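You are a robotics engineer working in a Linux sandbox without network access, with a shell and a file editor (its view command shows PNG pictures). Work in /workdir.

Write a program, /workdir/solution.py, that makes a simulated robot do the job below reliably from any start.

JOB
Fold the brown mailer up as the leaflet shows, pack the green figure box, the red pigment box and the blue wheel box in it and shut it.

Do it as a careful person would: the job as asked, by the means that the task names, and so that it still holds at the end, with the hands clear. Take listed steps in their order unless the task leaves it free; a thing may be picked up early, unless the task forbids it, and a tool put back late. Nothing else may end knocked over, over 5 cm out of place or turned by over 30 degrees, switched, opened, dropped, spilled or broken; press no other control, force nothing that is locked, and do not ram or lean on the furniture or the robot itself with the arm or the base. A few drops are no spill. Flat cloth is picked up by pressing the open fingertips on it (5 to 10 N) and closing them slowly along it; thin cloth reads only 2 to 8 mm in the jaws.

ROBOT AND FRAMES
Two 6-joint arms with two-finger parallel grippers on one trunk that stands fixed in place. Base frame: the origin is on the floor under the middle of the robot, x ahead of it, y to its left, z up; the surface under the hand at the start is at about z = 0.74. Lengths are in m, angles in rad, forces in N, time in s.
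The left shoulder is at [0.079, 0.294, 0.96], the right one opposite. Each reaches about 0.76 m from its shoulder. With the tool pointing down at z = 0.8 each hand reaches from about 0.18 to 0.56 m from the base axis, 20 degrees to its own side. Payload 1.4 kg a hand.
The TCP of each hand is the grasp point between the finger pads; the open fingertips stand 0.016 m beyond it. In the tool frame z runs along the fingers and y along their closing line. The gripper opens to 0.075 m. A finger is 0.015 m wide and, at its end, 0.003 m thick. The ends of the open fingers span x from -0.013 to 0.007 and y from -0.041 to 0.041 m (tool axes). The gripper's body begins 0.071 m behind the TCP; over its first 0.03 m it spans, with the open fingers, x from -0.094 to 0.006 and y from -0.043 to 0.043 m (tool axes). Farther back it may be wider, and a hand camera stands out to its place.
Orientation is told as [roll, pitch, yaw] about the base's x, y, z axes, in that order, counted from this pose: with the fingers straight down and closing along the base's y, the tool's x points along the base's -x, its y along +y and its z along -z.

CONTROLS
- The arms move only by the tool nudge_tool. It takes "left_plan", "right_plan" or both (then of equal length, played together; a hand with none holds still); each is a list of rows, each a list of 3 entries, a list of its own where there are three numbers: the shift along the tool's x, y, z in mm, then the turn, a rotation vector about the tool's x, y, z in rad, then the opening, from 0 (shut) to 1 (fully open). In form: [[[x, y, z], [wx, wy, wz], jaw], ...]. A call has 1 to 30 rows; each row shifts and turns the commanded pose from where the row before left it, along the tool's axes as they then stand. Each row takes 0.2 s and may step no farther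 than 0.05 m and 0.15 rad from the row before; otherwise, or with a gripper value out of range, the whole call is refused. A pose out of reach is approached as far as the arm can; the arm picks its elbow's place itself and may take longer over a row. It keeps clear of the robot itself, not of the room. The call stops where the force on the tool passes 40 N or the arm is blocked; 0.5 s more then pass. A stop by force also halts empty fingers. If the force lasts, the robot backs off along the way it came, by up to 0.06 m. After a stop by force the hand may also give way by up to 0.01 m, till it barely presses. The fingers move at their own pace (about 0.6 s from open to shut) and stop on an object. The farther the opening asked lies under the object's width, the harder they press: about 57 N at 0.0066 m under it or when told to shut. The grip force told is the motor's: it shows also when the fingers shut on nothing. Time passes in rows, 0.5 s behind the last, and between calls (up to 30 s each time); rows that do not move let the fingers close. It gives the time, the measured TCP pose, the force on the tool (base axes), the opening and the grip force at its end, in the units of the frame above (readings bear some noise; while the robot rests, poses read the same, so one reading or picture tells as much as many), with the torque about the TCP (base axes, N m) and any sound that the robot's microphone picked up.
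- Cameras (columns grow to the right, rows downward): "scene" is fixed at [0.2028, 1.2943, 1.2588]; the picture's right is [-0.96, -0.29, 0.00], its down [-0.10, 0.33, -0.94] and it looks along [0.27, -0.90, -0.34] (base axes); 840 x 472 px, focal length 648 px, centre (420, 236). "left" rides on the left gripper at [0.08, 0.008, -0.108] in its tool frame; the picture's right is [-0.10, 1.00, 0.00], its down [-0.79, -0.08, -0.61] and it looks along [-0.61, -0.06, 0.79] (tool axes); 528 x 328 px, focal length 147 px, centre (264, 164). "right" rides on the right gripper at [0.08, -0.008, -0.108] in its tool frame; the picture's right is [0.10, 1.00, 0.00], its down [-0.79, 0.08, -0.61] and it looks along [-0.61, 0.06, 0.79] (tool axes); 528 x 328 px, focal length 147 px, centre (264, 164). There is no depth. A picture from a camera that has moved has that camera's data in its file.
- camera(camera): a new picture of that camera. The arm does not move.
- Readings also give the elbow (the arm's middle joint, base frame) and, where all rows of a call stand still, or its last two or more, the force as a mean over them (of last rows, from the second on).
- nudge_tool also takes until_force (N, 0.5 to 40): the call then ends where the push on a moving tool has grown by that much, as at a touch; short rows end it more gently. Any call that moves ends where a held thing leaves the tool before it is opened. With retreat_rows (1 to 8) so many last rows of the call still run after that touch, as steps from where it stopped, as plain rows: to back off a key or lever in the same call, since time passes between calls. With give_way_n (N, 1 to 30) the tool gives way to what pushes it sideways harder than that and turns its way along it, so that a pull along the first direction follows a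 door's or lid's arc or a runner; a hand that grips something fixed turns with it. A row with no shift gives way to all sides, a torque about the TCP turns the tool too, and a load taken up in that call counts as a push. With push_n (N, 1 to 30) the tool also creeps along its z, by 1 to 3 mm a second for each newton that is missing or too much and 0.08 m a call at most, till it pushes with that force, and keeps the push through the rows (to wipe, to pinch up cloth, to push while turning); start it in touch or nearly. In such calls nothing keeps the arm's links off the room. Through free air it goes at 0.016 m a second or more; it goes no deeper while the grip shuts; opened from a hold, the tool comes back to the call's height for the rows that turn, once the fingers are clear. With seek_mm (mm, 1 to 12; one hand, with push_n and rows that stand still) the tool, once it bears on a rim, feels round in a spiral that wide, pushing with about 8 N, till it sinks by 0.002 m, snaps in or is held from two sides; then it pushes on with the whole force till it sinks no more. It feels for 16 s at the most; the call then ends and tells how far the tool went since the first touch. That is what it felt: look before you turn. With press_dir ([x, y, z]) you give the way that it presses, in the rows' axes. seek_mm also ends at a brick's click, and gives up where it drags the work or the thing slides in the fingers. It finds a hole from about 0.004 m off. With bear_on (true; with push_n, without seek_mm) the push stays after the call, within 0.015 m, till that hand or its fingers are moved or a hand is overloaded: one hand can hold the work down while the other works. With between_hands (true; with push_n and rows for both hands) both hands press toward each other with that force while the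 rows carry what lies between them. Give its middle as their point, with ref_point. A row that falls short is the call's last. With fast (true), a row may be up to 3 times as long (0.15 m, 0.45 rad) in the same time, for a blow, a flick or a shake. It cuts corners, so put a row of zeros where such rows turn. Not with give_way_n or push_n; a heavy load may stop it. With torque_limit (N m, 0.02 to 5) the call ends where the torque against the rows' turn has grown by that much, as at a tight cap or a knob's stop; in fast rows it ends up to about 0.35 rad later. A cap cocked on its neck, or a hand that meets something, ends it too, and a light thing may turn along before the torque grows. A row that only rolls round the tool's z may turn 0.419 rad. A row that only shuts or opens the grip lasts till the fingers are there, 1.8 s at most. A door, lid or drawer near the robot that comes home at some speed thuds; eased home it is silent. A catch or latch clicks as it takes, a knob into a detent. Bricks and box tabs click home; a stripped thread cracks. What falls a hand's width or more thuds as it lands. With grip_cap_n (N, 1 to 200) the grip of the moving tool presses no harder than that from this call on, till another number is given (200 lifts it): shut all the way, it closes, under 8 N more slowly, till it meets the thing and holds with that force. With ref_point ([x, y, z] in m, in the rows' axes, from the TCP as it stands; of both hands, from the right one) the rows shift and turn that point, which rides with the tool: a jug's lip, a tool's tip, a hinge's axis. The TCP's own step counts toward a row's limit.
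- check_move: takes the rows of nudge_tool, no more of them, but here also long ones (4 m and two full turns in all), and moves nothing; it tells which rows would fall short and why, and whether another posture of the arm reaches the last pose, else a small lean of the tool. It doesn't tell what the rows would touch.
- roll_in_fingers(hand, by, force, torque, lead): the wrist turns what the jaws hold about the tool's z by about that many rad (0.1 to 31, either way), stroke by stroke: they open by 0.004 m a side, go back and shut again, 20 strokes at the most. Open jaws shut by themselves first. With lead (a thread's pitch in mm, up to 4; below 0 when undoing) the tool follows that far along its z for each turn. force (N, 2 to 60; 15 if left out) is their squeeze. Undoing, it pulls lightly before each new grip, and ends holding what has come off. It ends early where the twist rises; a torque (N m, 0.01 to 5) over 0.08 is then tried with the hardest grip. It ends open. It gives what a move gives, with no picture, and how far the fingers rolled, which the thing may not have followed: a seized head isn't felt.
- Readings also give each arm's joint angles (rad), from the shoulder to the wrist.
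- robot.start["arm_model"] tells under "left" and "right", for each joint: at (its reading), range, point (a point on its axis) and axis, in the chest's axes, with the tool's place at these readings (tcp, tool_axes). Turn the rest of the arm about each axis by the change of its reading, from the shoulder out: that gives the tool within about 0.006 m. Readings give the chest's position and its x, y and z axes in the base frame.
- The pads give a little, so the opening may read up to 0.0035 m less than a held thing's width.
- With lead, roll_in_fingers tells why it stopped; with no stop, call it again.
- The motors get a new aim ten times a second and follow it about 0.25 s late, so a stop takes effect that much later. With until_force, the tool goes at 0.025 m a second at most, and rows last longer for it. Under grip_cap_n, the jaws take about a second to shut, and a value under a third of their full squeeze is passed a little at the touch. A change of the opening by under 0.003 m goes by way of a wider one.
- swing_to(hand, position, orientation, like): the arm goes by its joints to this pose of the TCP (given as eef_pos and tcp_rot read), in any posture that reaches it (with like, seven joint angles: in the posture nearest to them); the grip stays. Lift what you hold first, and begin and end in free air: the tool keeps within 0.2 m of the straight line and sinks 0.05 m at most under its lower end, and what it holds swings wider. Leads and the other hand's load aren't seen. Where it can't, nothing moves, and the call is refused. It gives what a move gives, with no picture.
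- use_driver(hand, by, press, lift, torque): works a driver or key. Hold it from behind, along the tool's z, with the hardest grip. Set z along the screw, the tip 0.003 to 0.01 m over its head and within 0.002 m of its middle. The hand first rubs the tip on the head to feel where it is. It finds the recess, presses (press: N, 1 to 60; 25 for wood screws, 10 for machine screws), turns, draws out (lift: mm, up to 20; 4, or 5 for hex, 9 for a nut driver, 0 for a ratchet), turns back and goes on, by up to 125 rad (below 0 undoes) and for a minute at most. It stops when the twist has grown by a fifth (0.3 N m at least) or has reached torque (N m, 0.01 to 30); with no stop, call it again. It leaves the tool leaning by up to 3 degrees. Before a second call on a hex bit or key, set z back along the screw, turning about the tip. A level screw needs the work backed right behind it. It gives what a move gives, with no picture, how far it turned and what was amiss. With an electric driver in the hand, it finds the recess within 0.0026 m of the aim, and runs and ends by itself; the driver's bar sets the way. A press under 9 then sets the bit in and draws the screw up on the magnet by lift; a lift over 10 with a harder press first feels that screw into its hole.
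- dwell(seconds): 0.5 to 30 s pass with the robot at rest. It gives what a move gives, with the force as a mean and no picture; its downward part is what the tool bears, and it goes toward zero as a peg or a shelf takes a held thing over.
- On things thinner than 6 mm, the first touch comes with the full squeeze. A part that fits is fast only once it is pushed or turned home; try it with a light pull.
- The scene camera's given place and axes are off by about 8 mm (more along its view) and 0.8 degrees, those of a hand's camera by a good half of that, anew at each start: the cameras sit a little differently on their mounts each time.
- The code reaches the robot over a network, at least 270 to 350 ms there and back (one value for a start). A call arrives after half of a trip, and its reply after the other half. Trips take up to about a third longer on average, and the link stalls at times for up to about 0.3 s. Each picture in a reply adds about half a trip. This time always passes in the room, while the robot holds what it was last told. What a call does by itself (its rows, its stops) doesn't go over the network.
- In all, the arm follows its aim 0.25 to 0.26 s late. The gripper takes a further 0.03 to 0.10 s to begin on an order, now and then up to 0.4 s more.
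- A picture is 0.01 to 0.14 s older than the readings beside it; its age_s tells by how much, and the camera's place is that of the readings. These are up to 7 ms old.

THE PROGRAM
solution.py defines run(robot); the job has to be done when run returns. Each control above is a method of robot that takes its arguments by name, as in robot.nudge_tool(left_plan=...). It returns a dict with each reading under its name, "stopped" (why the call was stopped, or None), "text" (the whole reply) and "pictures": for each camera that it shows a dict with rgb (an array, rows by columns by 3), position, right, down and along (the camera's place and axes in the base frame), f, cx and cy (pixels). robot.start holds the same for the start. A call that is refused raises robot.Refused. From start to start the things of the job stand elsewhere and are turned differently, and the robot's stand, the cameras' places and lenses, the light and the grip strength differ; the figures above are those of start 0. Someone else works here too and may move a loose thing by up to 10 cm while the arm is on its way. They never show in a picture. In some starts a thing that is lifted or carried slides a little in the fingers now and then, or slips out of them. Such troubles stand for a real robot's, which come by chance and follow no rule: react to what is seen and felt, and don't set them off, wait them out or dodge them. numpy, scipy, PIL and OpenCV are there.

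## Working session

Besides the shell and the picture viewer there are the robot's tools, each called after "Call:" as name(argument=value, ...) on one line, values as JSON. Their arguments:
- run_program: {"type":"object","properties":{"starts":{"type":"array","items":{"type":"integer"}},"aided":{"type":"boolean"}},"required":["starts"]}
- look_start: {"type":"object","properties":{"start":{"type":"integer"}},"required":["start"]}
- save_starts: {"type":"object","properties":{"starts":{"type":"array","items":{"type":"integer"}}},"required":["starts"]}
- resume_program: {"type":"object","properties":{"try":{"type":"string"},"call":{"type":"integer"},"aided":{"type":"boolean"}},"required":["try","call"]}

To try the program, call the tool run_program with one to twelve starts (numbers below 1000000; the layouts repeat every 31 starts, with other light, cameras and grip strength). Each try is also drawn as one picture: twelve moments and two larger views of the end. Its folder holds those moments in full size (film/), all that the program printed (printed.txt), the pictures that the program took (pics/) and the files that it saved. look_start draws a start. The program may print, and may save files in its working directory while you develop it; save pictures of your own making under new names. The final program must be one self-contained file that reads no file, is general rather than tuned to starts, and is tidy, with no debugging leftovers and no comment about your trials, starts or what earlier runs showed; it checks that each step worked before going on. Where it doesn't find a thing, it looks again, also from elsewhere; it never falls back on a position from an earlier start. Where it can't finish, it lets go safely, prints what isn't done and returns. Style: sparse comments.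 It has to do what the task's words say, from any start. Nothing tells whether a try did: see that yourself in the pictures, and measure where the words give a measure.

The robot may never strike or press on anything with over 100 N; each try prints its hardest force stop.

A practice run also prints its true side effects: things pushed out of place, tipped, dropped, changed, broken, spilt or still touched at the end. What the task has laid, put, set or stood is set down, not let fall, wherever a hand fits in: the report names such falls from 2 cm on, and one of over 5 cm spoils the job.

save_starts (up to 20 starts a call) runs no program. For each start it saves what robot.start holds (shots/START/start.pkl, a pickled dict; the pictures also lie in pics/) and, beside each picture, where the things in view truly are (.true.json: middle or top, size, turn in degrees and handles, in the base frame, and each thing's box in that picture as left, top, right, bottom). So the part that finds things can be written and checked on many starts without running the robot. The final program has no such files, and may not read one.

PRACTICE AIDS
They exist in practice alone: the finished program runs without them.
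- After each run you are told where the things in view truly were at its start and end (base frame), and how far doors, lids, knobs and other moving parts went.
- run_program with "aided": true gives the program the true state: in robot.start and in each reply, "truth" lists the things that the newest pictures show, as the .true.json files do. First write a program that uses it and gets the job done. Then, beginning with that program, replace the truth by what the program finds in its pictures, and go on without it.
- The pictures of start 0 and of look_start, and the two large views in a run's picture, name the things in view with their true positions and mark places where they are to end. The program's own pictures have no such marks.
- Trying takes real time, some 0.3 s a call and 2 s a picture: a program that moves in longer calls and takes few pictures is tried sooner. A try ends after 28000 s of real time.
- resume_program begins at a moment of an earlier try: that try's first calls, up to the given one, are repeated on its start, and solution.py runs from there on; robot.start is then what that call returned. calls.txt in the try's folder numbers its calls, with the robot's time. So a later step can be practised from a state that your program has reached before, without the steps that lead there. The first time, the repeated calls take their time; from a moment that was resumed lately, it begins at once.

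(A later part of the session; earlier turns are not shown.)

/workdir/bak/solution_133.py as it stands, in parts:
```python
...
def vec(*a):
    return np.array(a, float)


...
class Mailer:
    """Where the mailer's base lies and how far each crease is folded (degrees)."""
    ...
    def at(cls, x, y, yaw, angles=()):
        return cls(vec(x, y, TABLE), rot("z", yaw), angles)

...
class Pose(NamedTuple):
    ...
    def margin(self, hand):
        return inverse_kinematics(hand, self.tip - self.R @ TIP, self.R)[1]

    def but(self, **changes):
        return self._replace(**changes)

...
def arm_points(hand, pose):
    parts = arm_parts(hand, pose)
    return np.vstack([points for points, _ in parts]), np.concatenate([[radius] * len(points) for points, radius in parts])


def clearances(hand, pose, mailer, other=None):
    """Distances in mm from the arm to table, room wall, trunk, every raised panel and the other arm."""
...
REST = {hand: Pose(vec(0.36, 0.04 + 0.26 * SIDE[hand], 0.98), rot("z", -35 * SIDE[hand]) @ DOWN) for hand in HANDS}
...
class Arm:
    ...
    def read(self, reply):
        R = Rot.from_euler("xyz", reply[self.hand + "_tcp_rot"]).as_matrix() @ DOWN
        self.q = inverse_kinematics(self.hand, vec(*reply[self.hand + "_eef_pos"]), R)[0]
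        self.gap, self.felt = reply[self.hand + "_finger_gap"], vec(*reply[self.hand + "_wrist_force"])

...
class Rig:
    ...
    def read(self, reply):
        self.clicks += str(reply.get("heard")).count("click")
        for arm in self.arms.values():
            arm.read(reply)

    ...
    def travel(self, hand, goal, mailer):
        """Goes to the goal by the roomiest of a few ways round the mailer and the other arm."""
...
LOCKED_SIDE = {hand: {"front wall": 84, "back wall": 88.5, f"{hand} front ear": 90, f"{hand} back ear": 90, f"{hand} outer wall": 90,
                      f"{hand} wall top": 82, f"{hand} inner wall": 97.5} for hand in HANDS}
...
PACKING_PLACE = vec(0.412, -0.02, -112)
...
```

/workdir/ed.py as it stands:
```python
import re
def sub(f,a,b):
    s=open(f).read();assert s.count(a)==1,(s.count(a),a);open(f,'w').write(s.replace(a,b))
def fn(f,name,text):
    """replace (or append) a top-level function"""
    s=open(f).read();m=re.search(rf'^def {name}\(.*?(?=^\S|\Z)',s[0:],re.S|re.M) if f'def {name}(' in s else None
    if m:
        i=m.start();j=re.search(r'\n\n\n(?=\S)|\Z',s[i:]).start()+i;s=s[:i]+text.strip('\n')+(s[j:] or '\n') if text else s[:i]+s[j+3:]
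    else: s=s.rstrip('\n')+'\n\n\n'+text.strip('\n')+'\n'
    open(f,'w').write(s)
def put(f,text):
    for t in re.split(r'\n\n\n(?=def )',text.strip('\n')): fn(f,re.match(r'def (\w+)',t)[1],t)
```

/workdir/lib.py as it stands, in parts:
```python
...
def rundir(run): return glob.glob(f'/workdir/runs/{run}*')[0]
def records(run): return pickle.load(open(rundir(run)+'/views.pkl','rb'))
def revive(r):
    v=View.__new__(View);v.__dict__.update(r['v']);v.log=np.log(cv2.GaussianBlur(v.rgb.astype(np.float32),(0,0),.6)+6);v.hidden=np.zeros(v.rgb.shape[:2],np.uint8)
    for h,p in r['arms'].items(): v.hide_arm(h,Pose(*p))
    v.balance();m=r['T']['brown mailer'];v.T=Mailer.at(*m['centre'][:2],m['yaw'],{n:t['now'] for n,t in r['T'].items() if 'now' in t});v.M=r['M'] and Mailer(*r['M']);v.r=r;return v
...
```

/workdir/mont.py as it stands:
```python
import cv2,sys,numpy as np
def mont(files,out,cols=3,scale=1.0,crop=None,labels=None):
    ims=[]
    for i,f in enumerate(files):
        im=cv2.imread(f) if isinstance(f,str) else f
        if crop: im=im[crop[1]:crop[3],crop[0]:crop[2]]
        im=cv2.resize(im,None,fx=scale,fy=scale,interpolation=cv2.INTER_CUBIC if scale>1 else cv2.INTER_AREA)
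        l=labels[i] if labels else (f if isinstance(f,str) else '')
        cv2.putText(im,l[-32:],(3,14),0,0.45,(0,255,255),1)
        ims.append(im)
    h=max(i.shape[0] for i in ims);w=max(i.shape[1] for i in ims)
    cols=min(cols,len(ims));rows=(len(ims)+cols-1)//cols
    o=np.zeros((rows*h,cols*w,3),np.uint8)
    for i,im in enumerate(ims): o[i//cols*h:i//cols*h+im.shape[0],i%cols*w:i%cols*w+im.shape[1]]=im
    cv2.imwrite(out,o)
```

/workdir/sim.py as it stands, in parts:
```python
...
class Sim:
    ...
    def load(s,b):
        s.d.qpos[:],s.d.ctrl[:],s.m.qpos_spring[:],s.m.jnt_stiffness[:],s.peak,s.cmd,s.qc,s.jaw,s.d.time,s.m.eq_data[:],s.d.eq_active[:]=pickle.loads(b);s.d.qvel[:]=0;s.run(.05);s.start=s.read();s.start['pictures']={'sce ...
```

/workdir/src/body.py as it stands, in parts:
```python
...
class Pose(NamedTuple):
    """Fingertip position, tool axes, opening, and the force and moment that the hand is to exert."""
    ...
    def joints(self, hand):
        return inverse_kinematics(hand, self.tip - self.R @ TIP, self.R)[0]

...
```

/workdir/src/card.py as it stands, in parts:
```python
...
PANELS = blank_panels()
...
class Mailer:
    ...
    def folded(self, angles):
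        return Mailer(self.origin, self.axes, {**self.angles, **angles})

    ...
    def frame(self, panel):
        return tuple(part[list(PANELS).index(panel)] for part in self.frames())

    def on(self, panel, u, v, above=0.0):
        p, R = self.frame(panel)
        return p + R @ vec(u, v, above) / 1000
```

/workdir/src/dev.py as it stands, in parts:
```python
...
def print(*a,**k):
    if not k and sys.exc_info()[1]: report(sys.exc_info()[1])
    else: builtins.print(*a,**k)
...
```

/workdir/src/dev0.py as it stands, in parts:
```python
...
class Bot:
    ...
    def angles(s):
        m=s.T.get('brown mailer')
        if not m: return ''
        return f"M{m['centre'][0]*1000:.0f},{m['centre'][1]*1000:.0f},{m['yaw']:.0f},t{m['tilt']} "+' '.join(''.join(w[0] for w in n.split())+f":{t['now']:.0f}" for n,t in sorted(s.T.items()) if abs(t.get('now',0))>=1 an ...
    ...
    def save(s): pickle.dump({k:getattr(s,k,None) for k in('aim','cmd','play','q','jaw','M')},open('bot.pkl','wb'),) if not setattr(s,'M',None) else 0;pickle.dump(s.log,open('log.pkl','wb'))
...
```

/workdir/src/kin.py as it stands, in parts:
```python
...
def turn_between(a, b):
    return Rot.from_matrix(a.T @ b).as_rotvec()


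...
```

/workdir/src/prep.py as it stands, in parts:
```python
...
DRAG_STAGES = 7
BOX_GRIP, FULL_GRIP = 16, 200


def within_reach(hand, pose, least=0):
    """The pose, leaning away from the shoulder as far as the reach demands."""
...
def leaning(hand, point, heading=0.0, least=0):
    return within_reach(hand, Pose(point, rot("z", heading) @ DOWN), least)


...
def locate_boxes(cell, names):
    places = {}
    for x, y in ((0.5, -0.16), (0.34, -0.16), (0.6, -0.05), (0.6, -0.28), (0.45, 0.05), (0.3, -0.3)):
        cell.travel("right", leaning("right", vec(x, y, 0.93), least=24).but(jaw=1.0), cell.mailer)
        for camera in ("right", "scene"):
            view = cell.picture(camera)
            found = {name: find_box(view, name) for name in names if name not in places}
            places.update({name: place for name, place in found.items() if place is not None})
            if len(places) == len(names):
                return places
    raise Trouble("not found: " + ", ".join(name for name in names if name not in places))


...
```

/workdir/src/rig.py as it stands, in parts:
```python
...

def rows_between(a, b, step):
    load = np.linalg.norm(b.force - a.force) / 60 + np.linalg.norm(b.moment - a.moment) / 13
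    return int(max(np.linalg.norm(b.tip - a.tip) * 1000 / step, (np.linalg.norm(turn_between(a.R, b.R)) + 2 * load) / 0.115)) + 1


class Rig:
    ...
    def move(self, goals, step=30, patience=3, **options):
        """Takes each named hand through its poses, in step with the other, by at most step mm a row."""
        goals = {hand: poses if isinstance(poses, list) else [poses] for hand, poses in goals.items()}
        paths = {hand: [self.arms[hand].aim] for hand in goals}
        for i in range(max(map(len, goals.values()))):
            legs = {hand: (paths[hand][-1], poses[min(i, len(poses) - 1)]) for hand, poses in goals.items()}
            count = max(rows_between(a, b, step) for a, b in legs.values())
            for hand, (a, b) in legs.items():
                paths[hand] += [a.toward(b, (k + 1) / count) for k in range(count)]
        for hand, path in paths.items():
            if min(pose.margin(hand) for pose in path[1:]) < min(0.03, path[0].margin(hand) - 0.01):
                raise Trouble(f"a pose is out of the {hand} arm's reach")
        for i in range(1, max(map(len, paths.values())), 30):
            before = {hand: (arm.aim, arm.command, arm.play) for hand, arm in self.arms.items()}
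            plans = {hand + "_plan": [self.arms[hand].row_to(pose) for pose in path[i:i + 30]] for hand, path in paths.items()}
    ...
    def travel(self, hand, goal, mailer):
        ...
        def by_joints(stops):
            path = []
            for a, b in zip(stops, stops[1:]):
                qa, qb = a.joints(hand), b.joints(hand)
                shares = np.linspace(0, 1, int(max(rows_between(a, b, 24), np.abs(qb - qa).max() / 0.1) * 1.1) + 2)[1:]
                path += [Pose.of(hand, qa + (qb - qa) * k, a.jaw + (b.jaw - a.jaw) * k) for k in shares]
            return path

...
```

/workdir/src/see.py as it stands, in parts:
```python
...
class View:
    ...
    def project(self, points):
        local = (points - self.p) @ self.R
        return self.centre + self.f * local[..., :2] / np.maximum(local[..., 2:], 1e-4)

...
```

View /workdir/v/a.png

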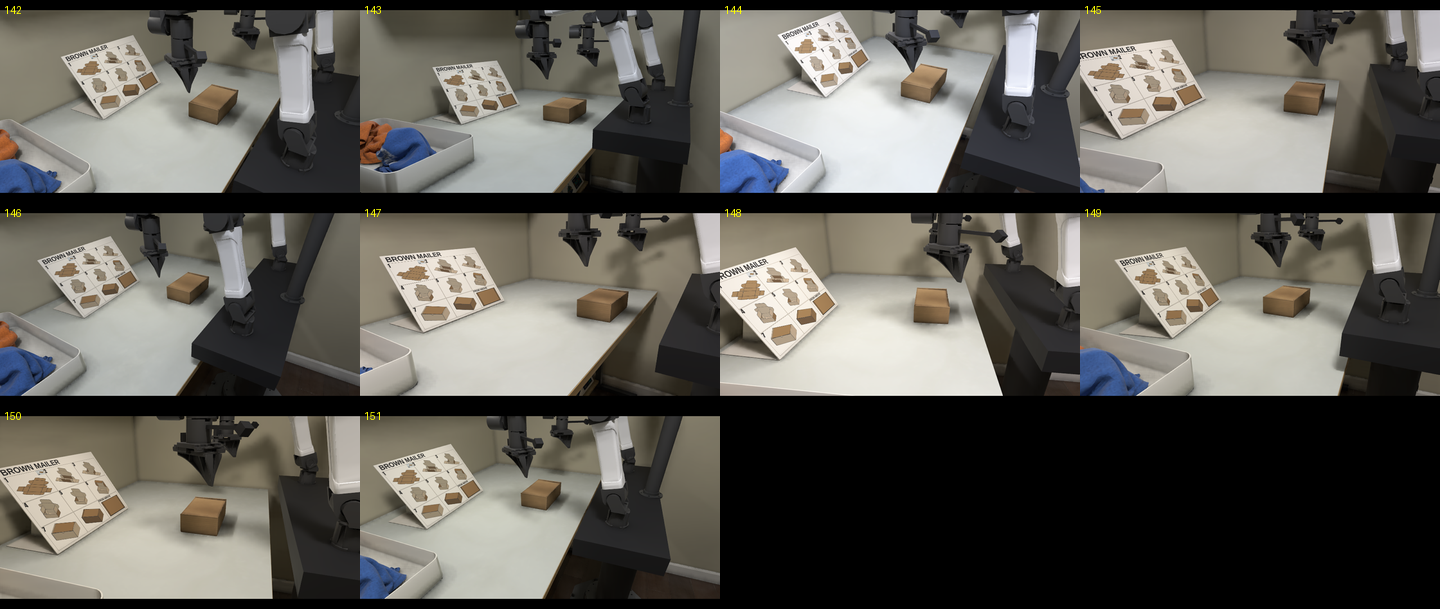

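View /workdir/v/b.png

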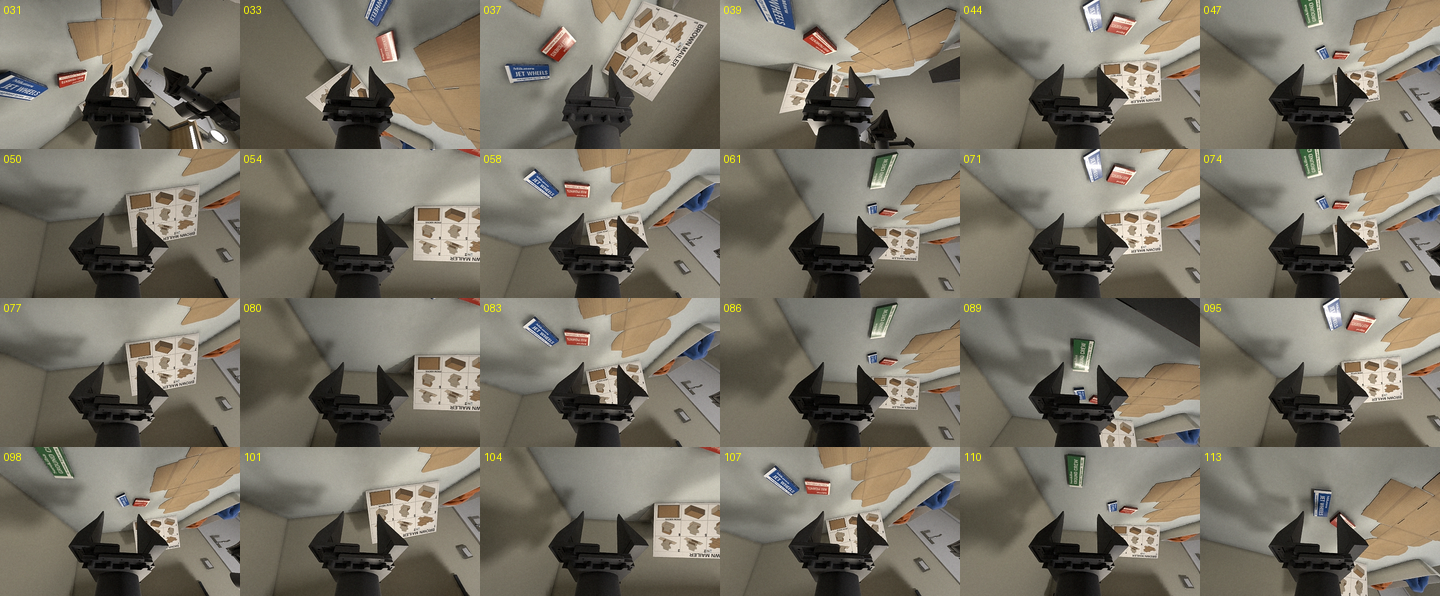

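```bash
cd /workdir; python - <<'E'
from ed import *
sub('src/prep.py','''    for x, y in ((0.5, -0.16), (0.34, -0.16), (0.6, -0.05), (0.6, -0.28), (0.45, 0.05), (0.3, -0.3)):
        cell.travel("right", leaning("right", vec(x, y, 0.93), least=24).but(jaw=1.0), cell.mailer)''','''    for x, y, lean in BOX_VIEWPOINTS:
        cell.travel("right", leaning("right", vec(x, y, 0.93), least=lean).but(jaw=1.0), cell.mailer)''')
sub('src/prep.py','BOX_GRIP, FULL_GRIP = 16, 200\n','''BOX_GRIP, FULL_GRIP = 16, 200
BOX_VIEWPOINTS = ((0.5, -0.16, 24), (0.34, -0.16, 24), (0.32, -0.26, 4), (0.31, -0.11, 0), (0.6, -0.05, 24), (0.6, -0.28, 24),
                  (0.45, 0.05, 24), (0.3, -0.3, 24), (0.46, -0.24, 6))
''')
exec(open('lib.py').read())
ang={**LOCKED_SIDE['left'],**LOCKED_SIDE['right'],'lid':-30}
for x,y,l in BOX_VIEWPOINTS:
    P=leaning('right',vec(x,y,.93),least=l).but(jaw=1.)
    print(x,y,l,round(P.margin('right'),2),{k:round(v) for k,v in clearances('right',P,Mailer.at(*PACKING_PLACE,ang),arm_points('left',REST['left'])).items() if v<60})
from PIL import Image, ImageDraw
R=[f for f in sorted(glob.glob('runs/133_start143/pics/*left.png')) if 165<int(f.split('/')[-1][:3])<330]
print([f.split('/')[-1][:3] for f in R])
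R=R[-18:]
W=Image.new('RGB',(1440,3*190))
for k,f in enumerate(R):
    a=Image.open(f).convert('RGB').crop((114,0,414,238)).resize((240,190),Image.LANCZOS);ImageDraw.Draw(a).text((4,4),f.split('/')[-1][:3],fill='yellow');W.paste(a,((k%6)*240,(k//6)*190))
W.save('v/b.png')
E
```

```text
0.5 -0.16 24 0.67 {'lid': 20, 'tuck flap': 13, 'right lid wing': 33}
0.34 -0.16 24 0.79 {}
0.32 -0.26 4 0.41 {}
0.31 -0.11 0 0.31 {}
0.6 -0.05 24 0.12 {'lid': 43, 'tuck flap': 0, 'left lid wing': 41, 'right lid wing': 59}
0.6 -0.28 24 0.14 {}
0.45 0.05 24 0.51 {}
0.3 -0.3 24 0.72 {}
0.46 -0.24 6 0.26 {'lid': 46, 'tuck flap': 39, 'right lid wing': 36}
['180', '183', '185', '187', '190', '192', '194', '196', '198', '201', '227', '242', '253', '264', '267', '270', '294', '300', '306', '312', '321', '324']
```

View /workdir/v/b.png

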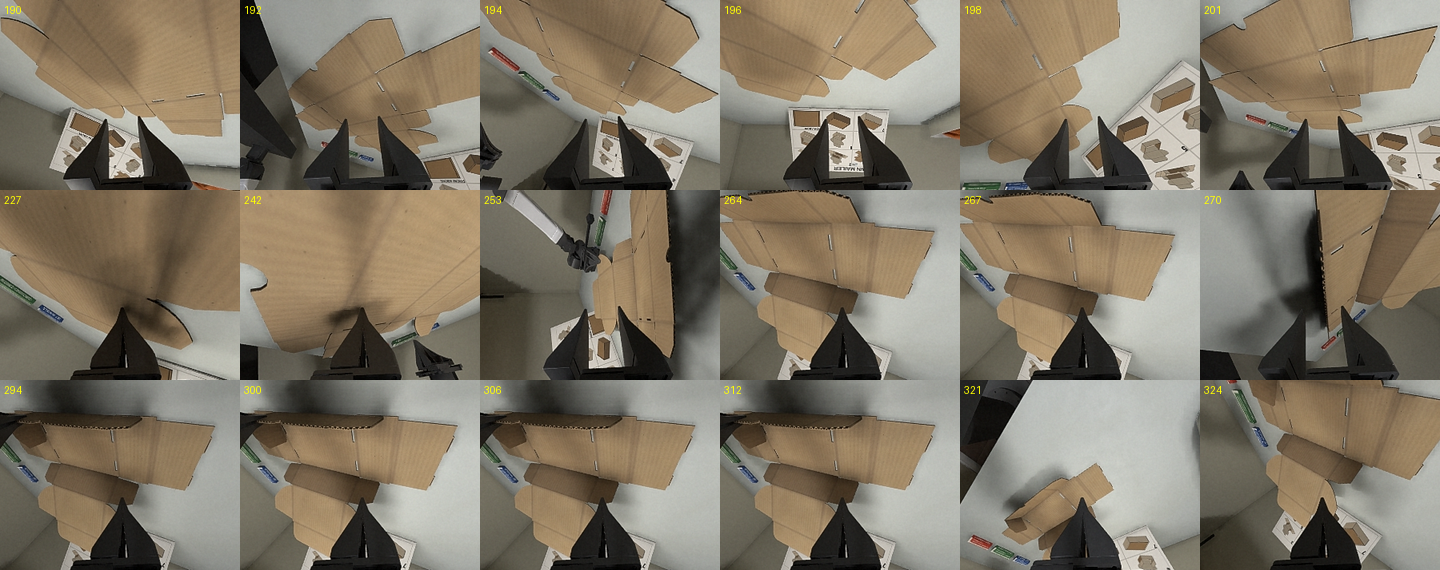

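```bash
cd /workdir && python - <<'E'
from ed import *
sub('src/prep.py','''        cell.travel("right", leaning("right", vec(x, y, 0.93), least=lean).but(jaw=1.0), cell.mailer)''','''        pose = leaning("right", vec(x, y, 0.93), least=lean).but(jaw=1.0)
        if any(gap < 6 for name, gap in clearances("right", pose, cell.mailer).items() if name in PANELS):
            continue
        cell.travel("right", pose, cell.mailer)''')
E
./x 'chain(c,0,6)'
```

```text
(no output)
```

Call:
run_program(starts=[143,146], aided=true)

```text
start 143: the program ran to its end; ended at 1029 s after 430 calls; force stops 0; side effects: none; picture: runs/134_start143/film.png
truly, at the start (base frame, m): brown mailer middle [0.36, 0.139, 0.741], turned -102.0 degrees; green figure box middle [0.52, -0.138, 0.748], turned 83.0 degrees; brown mailer inside top [0.364, 0.138, 0.743], turned -102.0 degrees; red pigment box middle [0.424, -0.199, 0.748], turned -90.0 degrees; blue wheel box middle [0.563, -0.333, 0.748], turned 3.0 degrees; brown mailer right inner wall middle [0.315, -0.075, 0.741], turned to 0.0 degrees (shut 90.0, open 0.0); brown mailer right wall top middle [0.323, -0.037, 0.741], turned to 0.0 degrees (shut 90.0, open 0.0); brown mailer front wall middle [0.265, 0.159, 0.741], turned to 0.0 degrees (shut 90.0, open 0.0); brown mailer right outer wall middle [0.332, 0.002, 0.741], turned to 0.0 degrees (shut 90.0, open 0.0); brown mailer right back ear middle [0.429, -0.005, 0.741], turned to 0.0 degrees (shut 90.0, open 0.0); brown mailer right front ear middle [0.239, 0.034, 0.741], turned to -0.0 degrees (shut 90.0, open 0.0); brown mailer left front ear middle [0.292, 0.284, 0.741], turned to -0.0 degrees (shut 90.0, open 0.0); brown mailer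 back wall middle [0.456, 0.119, 0.741], turned to -0.0 degrees (shut 90.0, open 0.0); brown mailer left outer wall middle [0.389, 0.276, 0.741], turned to 0.0 degrees (shut 90.0, open 0.0); brown mailer right lid wing middle [0.526, -0.017, 0.741], turned to 0.0 degrees (shut 90.0, open 0.0); brown mailer left wall top middle [0.397, 0.315, 0.741], turned to 0.0 degrees (shut 90.0, open 0.0)
truly, at the end (base frame, m): brown mailer middle [0.465, 0.053, 0.742], turned -94.0 degrees; green figure box middle [0.445, -0.333, 0.748], turned -2.0 degrees; brown mailer inside top [0.469, 0.052, 0.743], turned -94.0 degrees; red pigment box middle [0.342, -0.331, 0.748], turned -1.0 degrees; blue wheel box middle [0.563, -0.333, 0.748], turned 3.0 degrees; brown mailer left front ear middle [0.393, 0.186, 0.77], turned to 0.3 degrees (shut 90.0, open 0.0); brown mailer right inner wall middle [0.448, -0.166, 0.743], turned to -0.0 degrees (shut 90.0, open 0.0); brown mailer left inner wall middle [0.482, 0.271, 0.742], turned to -0.1 degrees (shut 90.0, open 0.0); brown mailer left wall top middle [0.479, 0.232, 0.742], turned to 0.1 degrees (shut 90.0, open 0.0); brown mailer right front ear middle [0.398, -0.041, 0.787], turned to 91.2 degrees (shut 90.0, open 0.0); brown mailer right wall top middle [0.451, -0.127, 0.743], turned to -0.0 degrees (shut 90.0, open 0.0); brown mailer left outer wall middle [0.476, 0.192, 0.741], turned to 0.2 degrees (shut 90.0, open 0.0); brown mailer right outer wall middle [0.454, -0.087, 0.742], turned to -0.0 degrees (shut 90.0, open 0.0); brown mailer left back ear middle [0.551, 0.174, 0.773], turned to 2.4 degrees (shut 90.0, open 0.0); brown mailer left lid wing middle [0.618, 0.161, 0.84], turned to 0.2 degrees (shut 90.0, open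 0.0); brown mailer right lid wing middle [0.597, -0.076, 0.846], turned to 12.3 degrees (shut 90.0, open 0.0)
truly, parts that move: brown mailer right inner wall turns from 90 (shut) to 0 (open) degrees: 0 at the start, 0 to 0 on the way, -0 at the end; brown mailer right wall top turns from 90 (shut) to 0 (open) degrees: 0 at the start, 0 to 0 on the way, -0 at the end; brown mailer front wall turns from 90 (shut) to 0 (open) degrees: 0 at the start, 0 to 87.1 on the way, 53.5 at the end; brown mailer right outer wall turns from 90 (shut) to 0 (open) degrees: 0 at the start, 0 to 0.2 on the way, -0 at the end; brown mailer right back ear turns from 90 (shut) to 0 (open) degrees: 0 at the start, -28 to 0.2 on the way, -12 at the end; brown mailer right front ear turns from 90 (shut) to 0 (open) degrees: -0 at the start, -0 to 168.7 on the way, 91.2 at the end; brown mailer left front ear turns from 90 (shut) to 0 (open) degrees: -0 at the start, -0 to 0.4 on the way, 0.3 at the end; brown mailer back wall turns from 90 (shut) to 0 (open) degrees: -0 at the start, -0.1 to 148 on the way, 63.3 at the end

start 146: the program ran to its end; ended at 757 s after 341 calls; force stops 0; side effects: none; picture: runs/134_start146/film.png
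truly, at the start (base frame, m): brown mailer middle [0.312, 0.254, 0.741], turned -76.0 degrees; green figure box middle [0.289, -0.174, 0.748], turned -166.0 degrees; brown mailer inside top [0.316, 0.255, 0.743], turned -76.0 degrees; red pigment box middle [0.491, -0.006, 0.748], turned -97.0 degrees; blue wheel box middle [0.471, -0.116, 0.748], turned 28.0 degrees; brown mailer back wall middle [0.407, 0.278, 0.741], turned to -0.0 degrees (shut 90.0, open 0.0); brown mailer left back ear middle [0.373, 0.402, 0.741], turned to 0.0 degrees (shut 90.0, open 0.0); brown mailer left outer wall middle [0.277, 0.389, 0.741], turned to 0.0 degrees (shut 90.0, open 0.0); brown mailer lid middle [0.5, 0.302, 0.741], turned to -0.0 degrees (shut 90.0, open 0.0); brown mailer left lid wing middle [0.47, 0.418, 0.741], turned to 0.0 degrees (shut 90.0, open 0.0); brown mailer left wall top middle [0.267, 0.428, 0.741], turned to 0.0 degrees (shut 90.0, open 0.0); brown mailer right back ear middle [0.437, 0.154, 0.741], turned to 0.0 degrees (shut 90.0, open 0.0); brown mailer front wall middle [0.217, 0.23, 0.741], turned to 0.0 degrees (shut 90.0, open 0.0); brown mailer left front ear middle [0.186, 0.353, 0.741], turned to -0.0 degrees (shut 90.0, open 0.0); brown mailer left inner wall middle [0.257, 0.466, 0.741], turned to 0.0 degrees (shut 90.0, open 0.0); brown mailer right outer wall middle [0.347, 0.118, 0.741], turned to 0.0 degrees (shut 90.0, open 0.0)
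truly, at the end (base frame, m): brown mailer middle [0.462, 0.055, 0.741], turned -90.0 degrees; green figure box middle [0.304, -0.333, 0.748], turned 178.0 degrees; brown mailer inside top [0.466, 0.055, 0.743], turned -90.0 degrees; red pigment box middle [0.499, -0.338, 0.748], turned 178.0 degrees; blue wheel box middle [0.399, -0.336, 0.748], turned -2.0 degrees; brown mailer right front ear middle [0.424, -0.045, 0.779], turned to 89.5 degrees (shut 90.0, open 0.0); brown mailer right wall top middle [0.462, -0.045, 0.815], turned to 89.7 degrees (shut 90.0, open 0.0); brown mailer right inner wall middle [0.462, -0.041, 0.779], turned to 89.7 degrees (shut 90.0, open 0.0); brown mailer right outer wall middle [0.462, -0.048, 0.778], turned to 89.6 degrees (shut 90.0, open 0.0); brown mailer right back ear middle [0.499, -0.045, 0.779], turned to 89.5 degrees (shut 90.0, open 0.0); brown mailer front wall middle [0.397, 0.056, 0.778], turned to 84.4 degrees (shut 90.0, open 0.0); brown mailer right lid wing middle [0.56, -0.064, 0.867], turned to 12.3 degrees (shut 90.0, open 0.0); brown mailer back wall middle [0.527, 0.055, 0.778], turned to 84.4 degrees (shut 90.0, open 0.0); brown mailer lid middle [0.565, 0.055, 0.863], turned to -29.6 degrees (shut 90.0, open 0.0); brown mailer left back ear middle [0.501, 0.164, 0.779], turned to 71.3 degrees (shut 90.0, open 0.0); brown mailer left front ear middle [0.397, 0.183, 0.777], turned to 0.2 degrees (shut 90.0, open 0.0)
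truly, parts that move: brown mailer back wall turns from 90 (shut) to 0 (open) degrees: -0 at the start, -0.1 to 148.8 on the way, 84.4 at the end; brown mailer left back ear turns from 90 (shut) to 0 (open) degrees: 0 at the start, -13 to 120.3 on the way, 71.3 at the end; brown mailer left outer wall turns from 90 (shut) to 0 (open) degrees: 0 at the start, -0.2 to 2.2 on the way, 0.3 at the end; brown mailer lid turns from 90 (shut) to 0 (open) degrees: -0 at the start, -59.4 to 0.4 on the way, -29.6 at the end; brown mailer left lid wing turns from 90 (shut) to 0 (open) degrees: 0 at the start, 0 to 0.3 on the way, 0.2 at the end; brown mailer left wall top turns from 90 (shut) to 0 (open) degrees: 0 at the start, 0 to 7.5 on the way, 1.1 at the end; brown mailer right back ear turns from 90 (shut) to 0 (open) degrees: 0 at the start, -30.2 to 164.2 on the way, 89.5 at the end; brown mailer front wall turns from 90 (shut) to 0 (open) degrees: 0 at the start, 0 to 89.2 on the way, 84.4 at the end
```

```bash
cd /workdir && awk '/^== hold_back /,/^== fold_earrb/' runs/134_start143/log.txt | cut -c1-170 | head -40; grep -E '^==|^TROUBLE' runs/134_start146/log.txt | head -5
```

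```text
== hold_back 255 t539.5
 est-true -10.1,12.8,1.6 s0.92
 est-true -10.4,14.1,1.5 s0.89
close_on R63,-85,37 e-2,3,2 F0,-1,0 g2.2 fw:51
carry_to R62,-60,45 e-3,4,1 F1,-1,7 g2.2 fw:86 rbe:-11
== fold_earlb 263 t556.0
 est-true -9.7,11.0,1.5 s0.90
fold_ear L-116,9,102 e-1,-1,0 F-0,1,-0 bw:64 lbe:-1
 est-true -8.6,12.6,2.5 s0.93
fold_ear L-115,5,100 e-1,-2,0 F0,1,0 lbe:3
 est-true -8.4,12.7,2.5 s0.93
fold_ear L-114,5,100 e-1,-1,0 F0,1,-0 M:451,57,-98,0
 est-true -9.3,12.6,2.5 s0.93
TROUBLE 285 the left back ear does not stay folded hold_back fold_ear
## t 451,57,-98 fw:86 bw:66 lbe:3 rfe:91 rbe:-11
release L-208,-28,181 e-1,-3,-0 F1,1,-1 
release R94,-69,95 e0,-1,-2 F-1,1,-1 g32 fw:54 M:459,53,-95,0
== take_stock 289 t628.8
 est-true -9.0,12.7,2.0 lwt+6 s0.92
 est-true -8.8,13.7,2.1 s0.94
 est-true -8.9,11.8,1.9 s0.92
== hold_back+ 302 t681.6
 est-true -9.0,12.7,1.8 s0.91
 est-true -9.7,13.4,1.7 s0.89
close_on R64,-84,36 e-1,3,0 F1,-1,2 g2.2 
carry_to R61,-93,37 e1,3,1 F1,-1,0 g2.2 M:453,54,-97,0
carry_to R64,-58,45 e-1,5,1 F1,-1,5 g2.2 fw:86 M:455,56,-97,0
== fold_earlb+ 311 t700.4
 est-true -9.1,13.4,2.4 s0.93
fold_ear L-115,5,100 e-1,-2,-0 F1,1,0 
 est-true -8.7,13.1,2.5 s0.92
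fold_ear L-114,5,101 e-0,-2,0 F-0,1,-1 
 est-true -9.0,13.1,2.5 s0.92
fold_ear L-115,5,101 e-1,-2,0 F0,2,-1 
 est-true -9.2,13.2,2.5 lwt+6 s0.92
TROUBLE 332 the left back ear does not stay folded hold_back fold_ear
## t 455,56,-97
release L-208,-28,181 e-1,-3,-0 F-0,-2,-1 
release R94,-71,96 e1,-1,-1 F-1,2,-1 g32 fw:54 M:464,54,-94,0
== take_stock+ 336 t765.1
== 1 32 t66.3
== 2 94 t193.0
== 3 208 t419.2
== 4 232 t485.4
== 5 247 t529.2
```

```bash
cd /workdir; ./x 'm=look_from_side(c,"left",{"left back ear":(-50,120)});say(m.angles["back wall"],m.angles["left back ear"]);S=ear_stroke(m,"left","back",120);c.travel("left",S[0].raised(25),m)
for p in S[:8]: c.move({"left":p},step=10);c.picture("left");c.picture("scene")' -r 134_start143:fold_earlb
```

```text
resume 134_start143 263
```

Call:
resume_program(try="134_start143", call=263, aided=true)

```text
start 143: the program ran to its end; ended at 592 s after 29 calls; force stops 0; side effects: mailer front is still touched; mailer left back ear is still touched; picture: runs/135_start143/film.png
truly, at the start (base frame, m): brown mailer middle [0.36, 0.139, 0.741], turned -102.0 degrees; green figure box middle [0.52, -0.138, 0.748], turned 83.0 degrees; brown mailer inside top [0.364, 0.138, 0.743], turned -102.0 degrees; red pigment box middle [0.424, -0.199, 0.748], turned -90.0 degrees; blue wheel box middle [0.563, -0.333, 0.748], turned 3.0 degrees; brown mailer right inner wall middle [0.315, -0.075, 0.741], turned to 0.0 degrees (shut 90.0, open 0.0); brown mailer right wall top middle [0.323, -0.037, 0.741], turned to 0.0 degrees (shut 90.0, open 0.0); brown mailer front wall middle [0.265, 0.159, 0.741], turned to 0.0 degrees (shut 90.0, open 0.0); brown mailer right outer wall middle [0.332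, 0.002, 0.741], turned to 0.0 degrees (shut 90.0, open 0.0); brown mailer right back ear middle [0.429, -0.005, 0.741], turned to 0.0 degrees (shut 90.0, open 0.0); brown mailer right front ear middle [0.239, 0.034, 0.741], turned to -0.0 degrees (shut 90.0, open 0.0); brown mailer left front ear middle [0.292, 0.284, 0.741], turned to -0.0 degrees (shut 90.0, open 0.0); brown mailer back wall middle [0.456, 0.119, 0.741], turned to -0.0 degrees (shut 90.0, open 0.0); brown mailer left outer wall middle [0.389, 0.276, 0.741], turned to 0.0 degrees (shut 90.0, open 0.0); brown mailer right lid wing middle [0.526, -0.017, 0.741], turned to 0.0 degrees (shut 90.0, open 0.0); brown mailer left wall top middle [0.397, 0.315, 0.741], turned to 0.0 degrees (shut 90.0, open 0.0)
truly, at the end (base frame, m): brown mailer middle [0.45, 0.057, 0.742], turned -97.0 degrees; green figure box middle [0.445, -0.333, 0.748], turned -2.0 degrees; brown mailer inside top [0.454, 0.056, 0.743], turned -97.0 degrees; red pigment box middle [0.342, -0.331, 0.748], turned -1.0 degrees; blue wheel box middle [0.563, -0.333, 0.748], turned 3.0 degrees; brown mailer left back ear middle [0.517, 0.166, 0.782], turned to 51.4 degrees (shut 90.0, open 0.0); brown mailer right front ear middle [0.401, -0.037, 0.779], turned to 91.5 degrees (shut 90.0, open 0.0); brown mailer left outer wall middle [0.468, 0.196, 0.742], turned to 0.1 degrees (shut 90.0, open 0.0); brown mailer front wall middle [0.386, 0.065, 0.778], turned to 85.9 degrees (shut 90.0, open 0.0); brown mailer left wall top middle [0.473, 0.235, 0.742], turned to 0.2 degrees (shut 90.0, open 0.0); brown mailer left inner wall middle [0.478, 0.274, 0.742], turned to -0.0 degrees (shut 90.0, open 0.0); brown mailer left front ear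 middle [0.403, 0.192, 0.777], turned to 0.3 degrees (shut 90.0, open 0.0); brown mailer left lid wing middle [0.594, 0.158, 0.85], turned to 0.3 degrees (shut 90.0, open 0.0); brown mailer right outer wall middle [0.432, -0.082, 0.742], turned to 0.1 degrees (shut 90.0, open 0.0); brown mailer right wall top middle [0.427, -0.122, 0.742], turned to -0.0 degrees (shut 90.0, open 0.0); brown mailer back wall middle [0.523, 0.047, 0.776], turned to 71.3 degrees (shut 90.0, open 0.0)
truly, parts that move: brown mailer right inner wall turns from 90 (shut) to 0 (open) degrees: 0 at the start, 0 to 0 on the way, -0 at the end; brown mailer right wall top turns from 90 (shut) to 0 (open) degrees: 0 at the start, 0 to 0 on the way, -0 at the end; brown mailer front wall turns from 90 (shut) to 0 (open) degrees: 0 at the start, 0 to 87.1 on the way, 85.9 at the end; brown mailer right outer wall turns from 90 (shut) to 0 (open) degrees: 0 at the start, 0 to 0.2 on the way, 0.1 at the end; brown mailer right back ear turns from 90 (shut) to 0 (open) degrees: 0 at the start, -28 to 0.2 on the way, -11.3 at the end; brown mailer right front ear turns from 90 (shut) to 0 (open) degrees: -0 at the start, -0 to 168.7 on the way, 91.5 at the end; brown mailer left front ear turns from 90 (shut) to 0 (open) degrees: -0 at the start, -0 to 0.4 on the way, 0.3 at the end; brown mailer back wall turns from 90 (shut) to 0 (open) degrees: -0 at the start, -0.1 to 148 on the way, 71.3 at the end
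```

```bash
cd /workdir && ./lg 20 135 | cut -c1-170; python - <<'E'
exec(open('lib.py').read())
R=records('135')[2:]
rows=[[],[]]
for r in R[2:14]:
    v=revive(r);M=Mailer(*r['M']);tip=Pose(*r['arms']['left']).tip
    c=v.project(M.on('left back ear',-150,94)[None])[0].astype(int);h=55 if v.name=='left' else 50
    im=cv2.copyMakeBorder(v.rgb[...,::-1],100,100,100,100,0)[c[1]+100-h:c[1]+100+h,c[0]+100-h:c[0]+100+h]
    rows[v.name=='scene'].append(cv2.resize(np.uint8(255*(im/255.)**.7),(240,240),interpolation=cv2.INTER_CUBIC))
cv2.imwrite('v/a.png',np.vstack([np.hstack(r) for r in rows]))
E
```

```text
# runs/135_start143
start fw:86 rbe:-11 rfe:92 bw:60 rlw:13 lbe:-11 l:-30 M:450,57,-97,0 GRE:445,-333,748,-2,0 RED:342,-331,748,-1,0 BLU:563,-333,748,3,0
 est-true -9.7,11.3,1.4 s0.90
60.07450273933058 -12.872381542960207
main L-171,109,14 e-2,0,2 F1,-2,0 
main L-147,99,14 e-8,-0,-3 F-0,-4,1 lbe:-6
main L-143,89,15 e-6,-0,-8 F-2,3,-1 bw:65 lbe:4
main L-142,83,32 e-3,2,4 F1,-2,-1 lbe:18
main L-140,70,32 e-1,-3,-2 F-1,2,0 lbe:3
main L-138,64,36 e-1,-0,-3 F-1,2,-1 bw:70 lbe:29
main L-135,55,41 e-2,-1,-2 F-1,3,-2 lbe:41
main L-129,47,45 e-1,-1,-3 F-1,2,-1 lbe:51
== end 292 t590.9
```

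View /workdir/v/a.png

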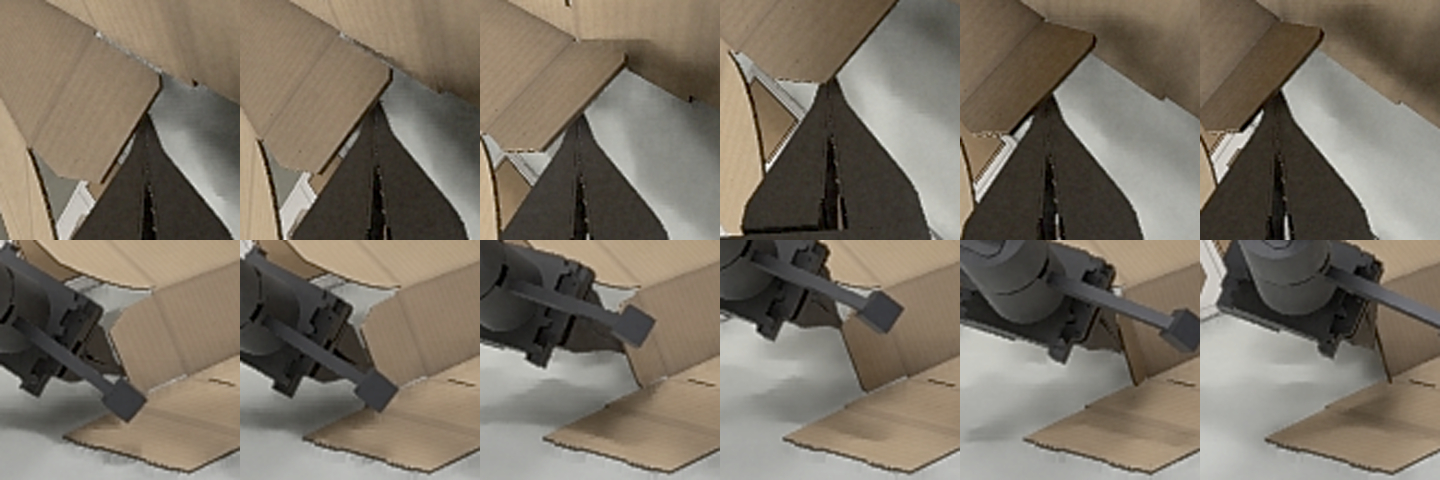

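```bash
cd /workdir && python - <<'E'
exec(open('lib.py').read())
R=records('135')
print('errors L',R[0]['errors'][:12]*1000,'\nR',R[0]['errors'][12:24]*1000)
ims=[]
for r in [R[0],R[2],R[8],R[10],R[14],R[16]]:
    v=revive(r);M=Mailer(*R[2]['M']).folded({n:r['T'][n]['now'] for n in('back wall','left back ear')});P=Pose(*r['arms']['left'])
    sc=4;im=cv2.resize(np.uint8(255*(v.rgb[...,::-1]/255.)**.7),None,fx=sc,fy=sc,interpolation=cv2.INTER_CUBIC)
    px=lambda p:np.int32((v.project(np.array(p))+.5)*sc)
    for n in ('left back ear','left outer wall','left inner wall'): cv2.polylines(im,[px([M.on(n,*q) for q in PANELS[n][3]])],True,(0,255,0),1)
    for x in (6,): cv2.polylines(im,[px([P.tip+P.R@vec(x,y,z)/1000 for y,z in((-19,-54),(-7.5,-25),(-2,0),(2,0),(7.5,-25),(19,-54))])],False,(0,0,255),1)
    c=px([P.tip])[0];ims.append(im[c[1]-230:c[1]+130,c[0]-220:c[0]+220])
    p,S=M.frame('left back ear');print(r['n'],'back wall' in r['seen'],M.angles['back wall'],M.angles['left back ear'],(P.tip-p)@S*1000)
cv2.imwrite('v/a.png',np.vstack([np.hstack(ims[:3]),np.hstack(ims[3:])]))
E
```

```text
errors L [-41.4  -6.2   3.8  61.5 -16.   13.2  -0.7  -3.    3.4  -1.2  -5.4  -0.4] 
R [ 33.4 -16.9   7.8 -40.3   4.9  27.    1.5  -6.1  -2.8  -1.    2.1   3.5]
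265 True 60.0 -10.6 [-156.4  135.3  141.1]
270 True 60.0 -10.6 [-175.9   95.8  -21.7]
279 True 64.9 17.9 [-138.1   98.5  -19.3]
282 True 65.2 3.8 [-140.2   92.6    2.6]
288 True 71.5 40.8 [-138.7   96.7   -8.4]
291 True 71.3 51.4 [-139.2   98.2   -5.8]
```

View /workdir/v/a.png

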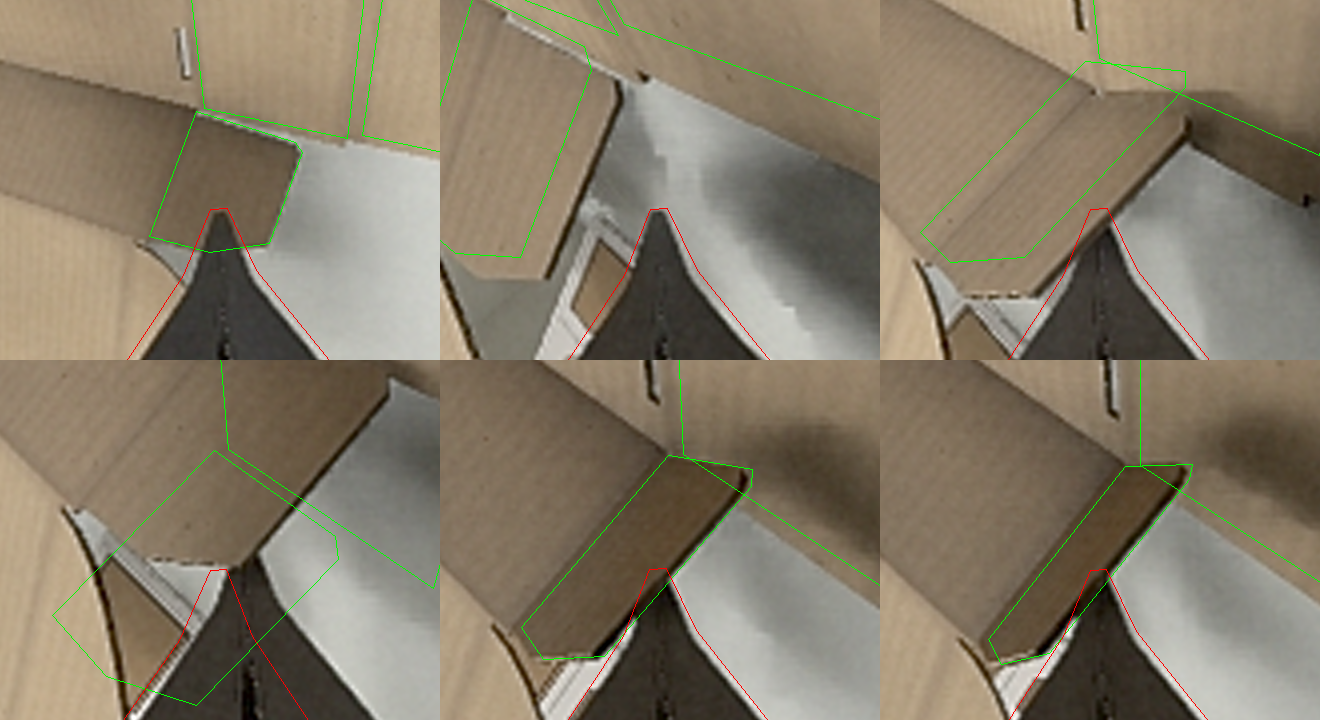

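```bash
cd /workdir && awk '/^class View/,/def project/' src/see.py | head -48; python - <<'E'
exec(open('lib.py').read())
import json
np.set_printoptions(precision=3)
C=pickle.load(open(rundir('135')+'/calls.pkl','rb'));R={r['n']:r for r in records('135')}
M=Mailer(*R[270]['M'])
for n,rep,aims in C:
    P=Pose(*aims['left']);q=vec(*rep['left_joint angles'])[[0,1,3,4,5,6]]
    cl=clearances('left',P,M)
    print(n,rep['t'],q,np.round((q-P.joints('left')+R[270]['errors'][:6])*1000),rep['left_moment'],{k:round(v) for k,v in cl.items() if v<14})
print([(f[-13:-10],json.load(open(f)).get('age_s')) for f in sorted(glob.glob(rundir('135')+'/pics/*left.json'))[-9:]])
E
```

```text
class View:
    """A picture with the camera's pose; R's columns are the picture's right, down and along."""

    def __init__(self, name, picture):
        self.name, self.rgb = name, picture["rgb"]
        self.given = vec(*picture["position"]), np.column_stack([picture[k] for k in ("right", "down", "along")])
        self.p, self.R = self.given
        self.q, self.sensitivity = None, np.eye(6)
        self.f, self.centre = picture["f"], vec(picture["cx"], picture["cy"]) - 0.5
        self.log = np.log(cv2.GaussianBlur(self.rgb.astype(np.float32), (0, 0), 0.6) + 6)
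        self.hidden, self.evidence = np.zeros(self.rgb.shape[:2], np.uint8), None

    def mount(self, q, flex):
        p, R, _, _ = forward_kinematics(self.name, q)
        self.q, self.given = q + flex, ((self.p - p) @ R, R.T @ self.R)

    def correct(self, errors, slack=np.zeros(6)):
        """Places the camera for these errors of its joints and its mount."""
        p, R = self.given[0] + errors[-6:-3], turn(errors[-3:]) @ self.given[1]
        if self.q is not None:
            tcp, tool, joints, axes = forward_kinematics(self.name, self.q + errors[:6])
            p, R = tcp + tool @ p, tool @ R
            self.sensitivity = np.hstack([np.hstack([np.cross(axes, p - joints), axes]).T, block_diag(tool, tool)])
        self.p, self.R = p + slack[:3], turn(slack[3:]) @ R

    def gradient(self, points, directions):
        """How each point's pixel moves along its direction as the point moves."""
        local = (points - self.p) @ self.R
        deeper = -(directions * local[:, :2]).sum(1) / local[:, 2]
        return np.column_stack([directions, deeper]) * self.f / local[:, 2:] @ self.R.T

    def project(self, points):
264 562.0 [-0.058  0.476  1.672  0.726  1.066 -0.091] [ -5.  -6. -10.   3.  -4.  -6.] [-0.03, -0.01, -0.05] {}
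267 571.2 [-0.119  1.337  0.639  1.075  0.49  -0.52 ] [ -4. -19.  -4.   3.  -2.  -4.] [0.02, 0.02, 0.02] {}
268 572.4 [-0.119  1.365  0.674  1.019  0.49  -0.518] [ -4. -12.   2.  -3.  -2.  -2.] [0.03, 0.04, 0.0] {'left back ear': 14}
269 573.8 [-0.119  1.424  0.642  0.986  0.49  -0.52 ] [ -4. -11. -13.   5.  -2.  -4.] [0.0, -0.01, 0.01] {'table': 7}
272 576.6 [-0.073  1.431  0.63   1.031  0.518 -0.415] [-14. -14.   7. -13.   7. -11.] [0.02, -0.04, 0.02] {'table': 14, 'left back ear': 0}
275 579.0 [-0.066  1.435  0.618  1.094  0.541 -0.401] [-10.  -7.  10. -29.  10.  -5.] [0.0, -0.01, 0.04] {'left back ear': 0}
278 581.4 [-0.058  1.403  0.597  1.169  0.62  -0.23 ] [ -4. -27.   2.  -9.  11.  -9.] [-0.01, -0.04, -0.01] {'left back ear': 0}
281 583.8 [-0.063  1.124  1.155  0.716  0.637 -0.066] [-3. -3. -8. 10.  1. -5.] [0.04, -0.02, -0.02] {'left back ear': 10}
284 586.2 [-0.059  0.939  1.499  0.339  0.686  0.084] [ -1.  -3.  -8. -11.   5.  -5.] [-0.04, 0.03, -0.06] {}
287 588.6 [-0.047  0.798  1.773  0.024  0.749  0.218] [ -2.  -5.  -2. -10.   5.  -5.] [-0.01, -0.02, -0.07] {}
290 590.9 [-0.026  0.723  1.901 -0.112  0.805  0.278] [ -2.  -3.  -3. -10.   6.  -3.] [0.02, 0.03, -0.01] {}
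[('309', 0.114), ('314', 0.085), ('317', 0.097), ('320', 0.097), ('323', 0.096), ('326', 0.086), ('329', 0.099), ('332', 0.099), ('335', 0.085)]
```

```bash
cd /workdir && python - <<'E'
from ed import *
fn('src/rig.py','rows_between','''def rows_between(hand, a, b, step):
    """Near full stretch a short way swings the elbow far, and the tool strays unless that is done slowly."""
    load = np.linalg.norm(b.force - a.force) / 60 + np.linalg.norm(b.moment - a.moment) / 13
    elbow = abs(b.joints(hand)[2] - a.joints(hand)[2]) / max(0.06, step / 400)
    return int(max(np.linalg.norm(b.tip - a.tip) * 1000 / step, (np.linalg.norm(turn_between(a.R, b.R)) + 2 * load) / 0.115, elbow)) + 1
''')
sub('src/rig.py','count = max(rows_between(a, b, step) for a, b in legs.values())','count = max(rows_between(hand, a, b, step) for hand, (a, b) in legs.items())')
sub('src/rig.py','max(rows_between(a, b, 24), np.abs','max(rows_between(hand, a, b, 24), np.abs')
E
grep -n rows_between src/*.py | cut -c1-90
./x 'fold_ear(c,"left","back",120,40)' -r 134_start143:fold_earlb
```

```text
src/rig.py:72:def rows_between(hand, a, b, step):
src/rig.py:108:            count = max(rows_between(hand, a, b, step) for hand, (a, b) in 
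src/rig.py:160:                shares = np.linspace(0, 1, int(max(rows_between(hand, a, b,
resume 134_start143 263
```

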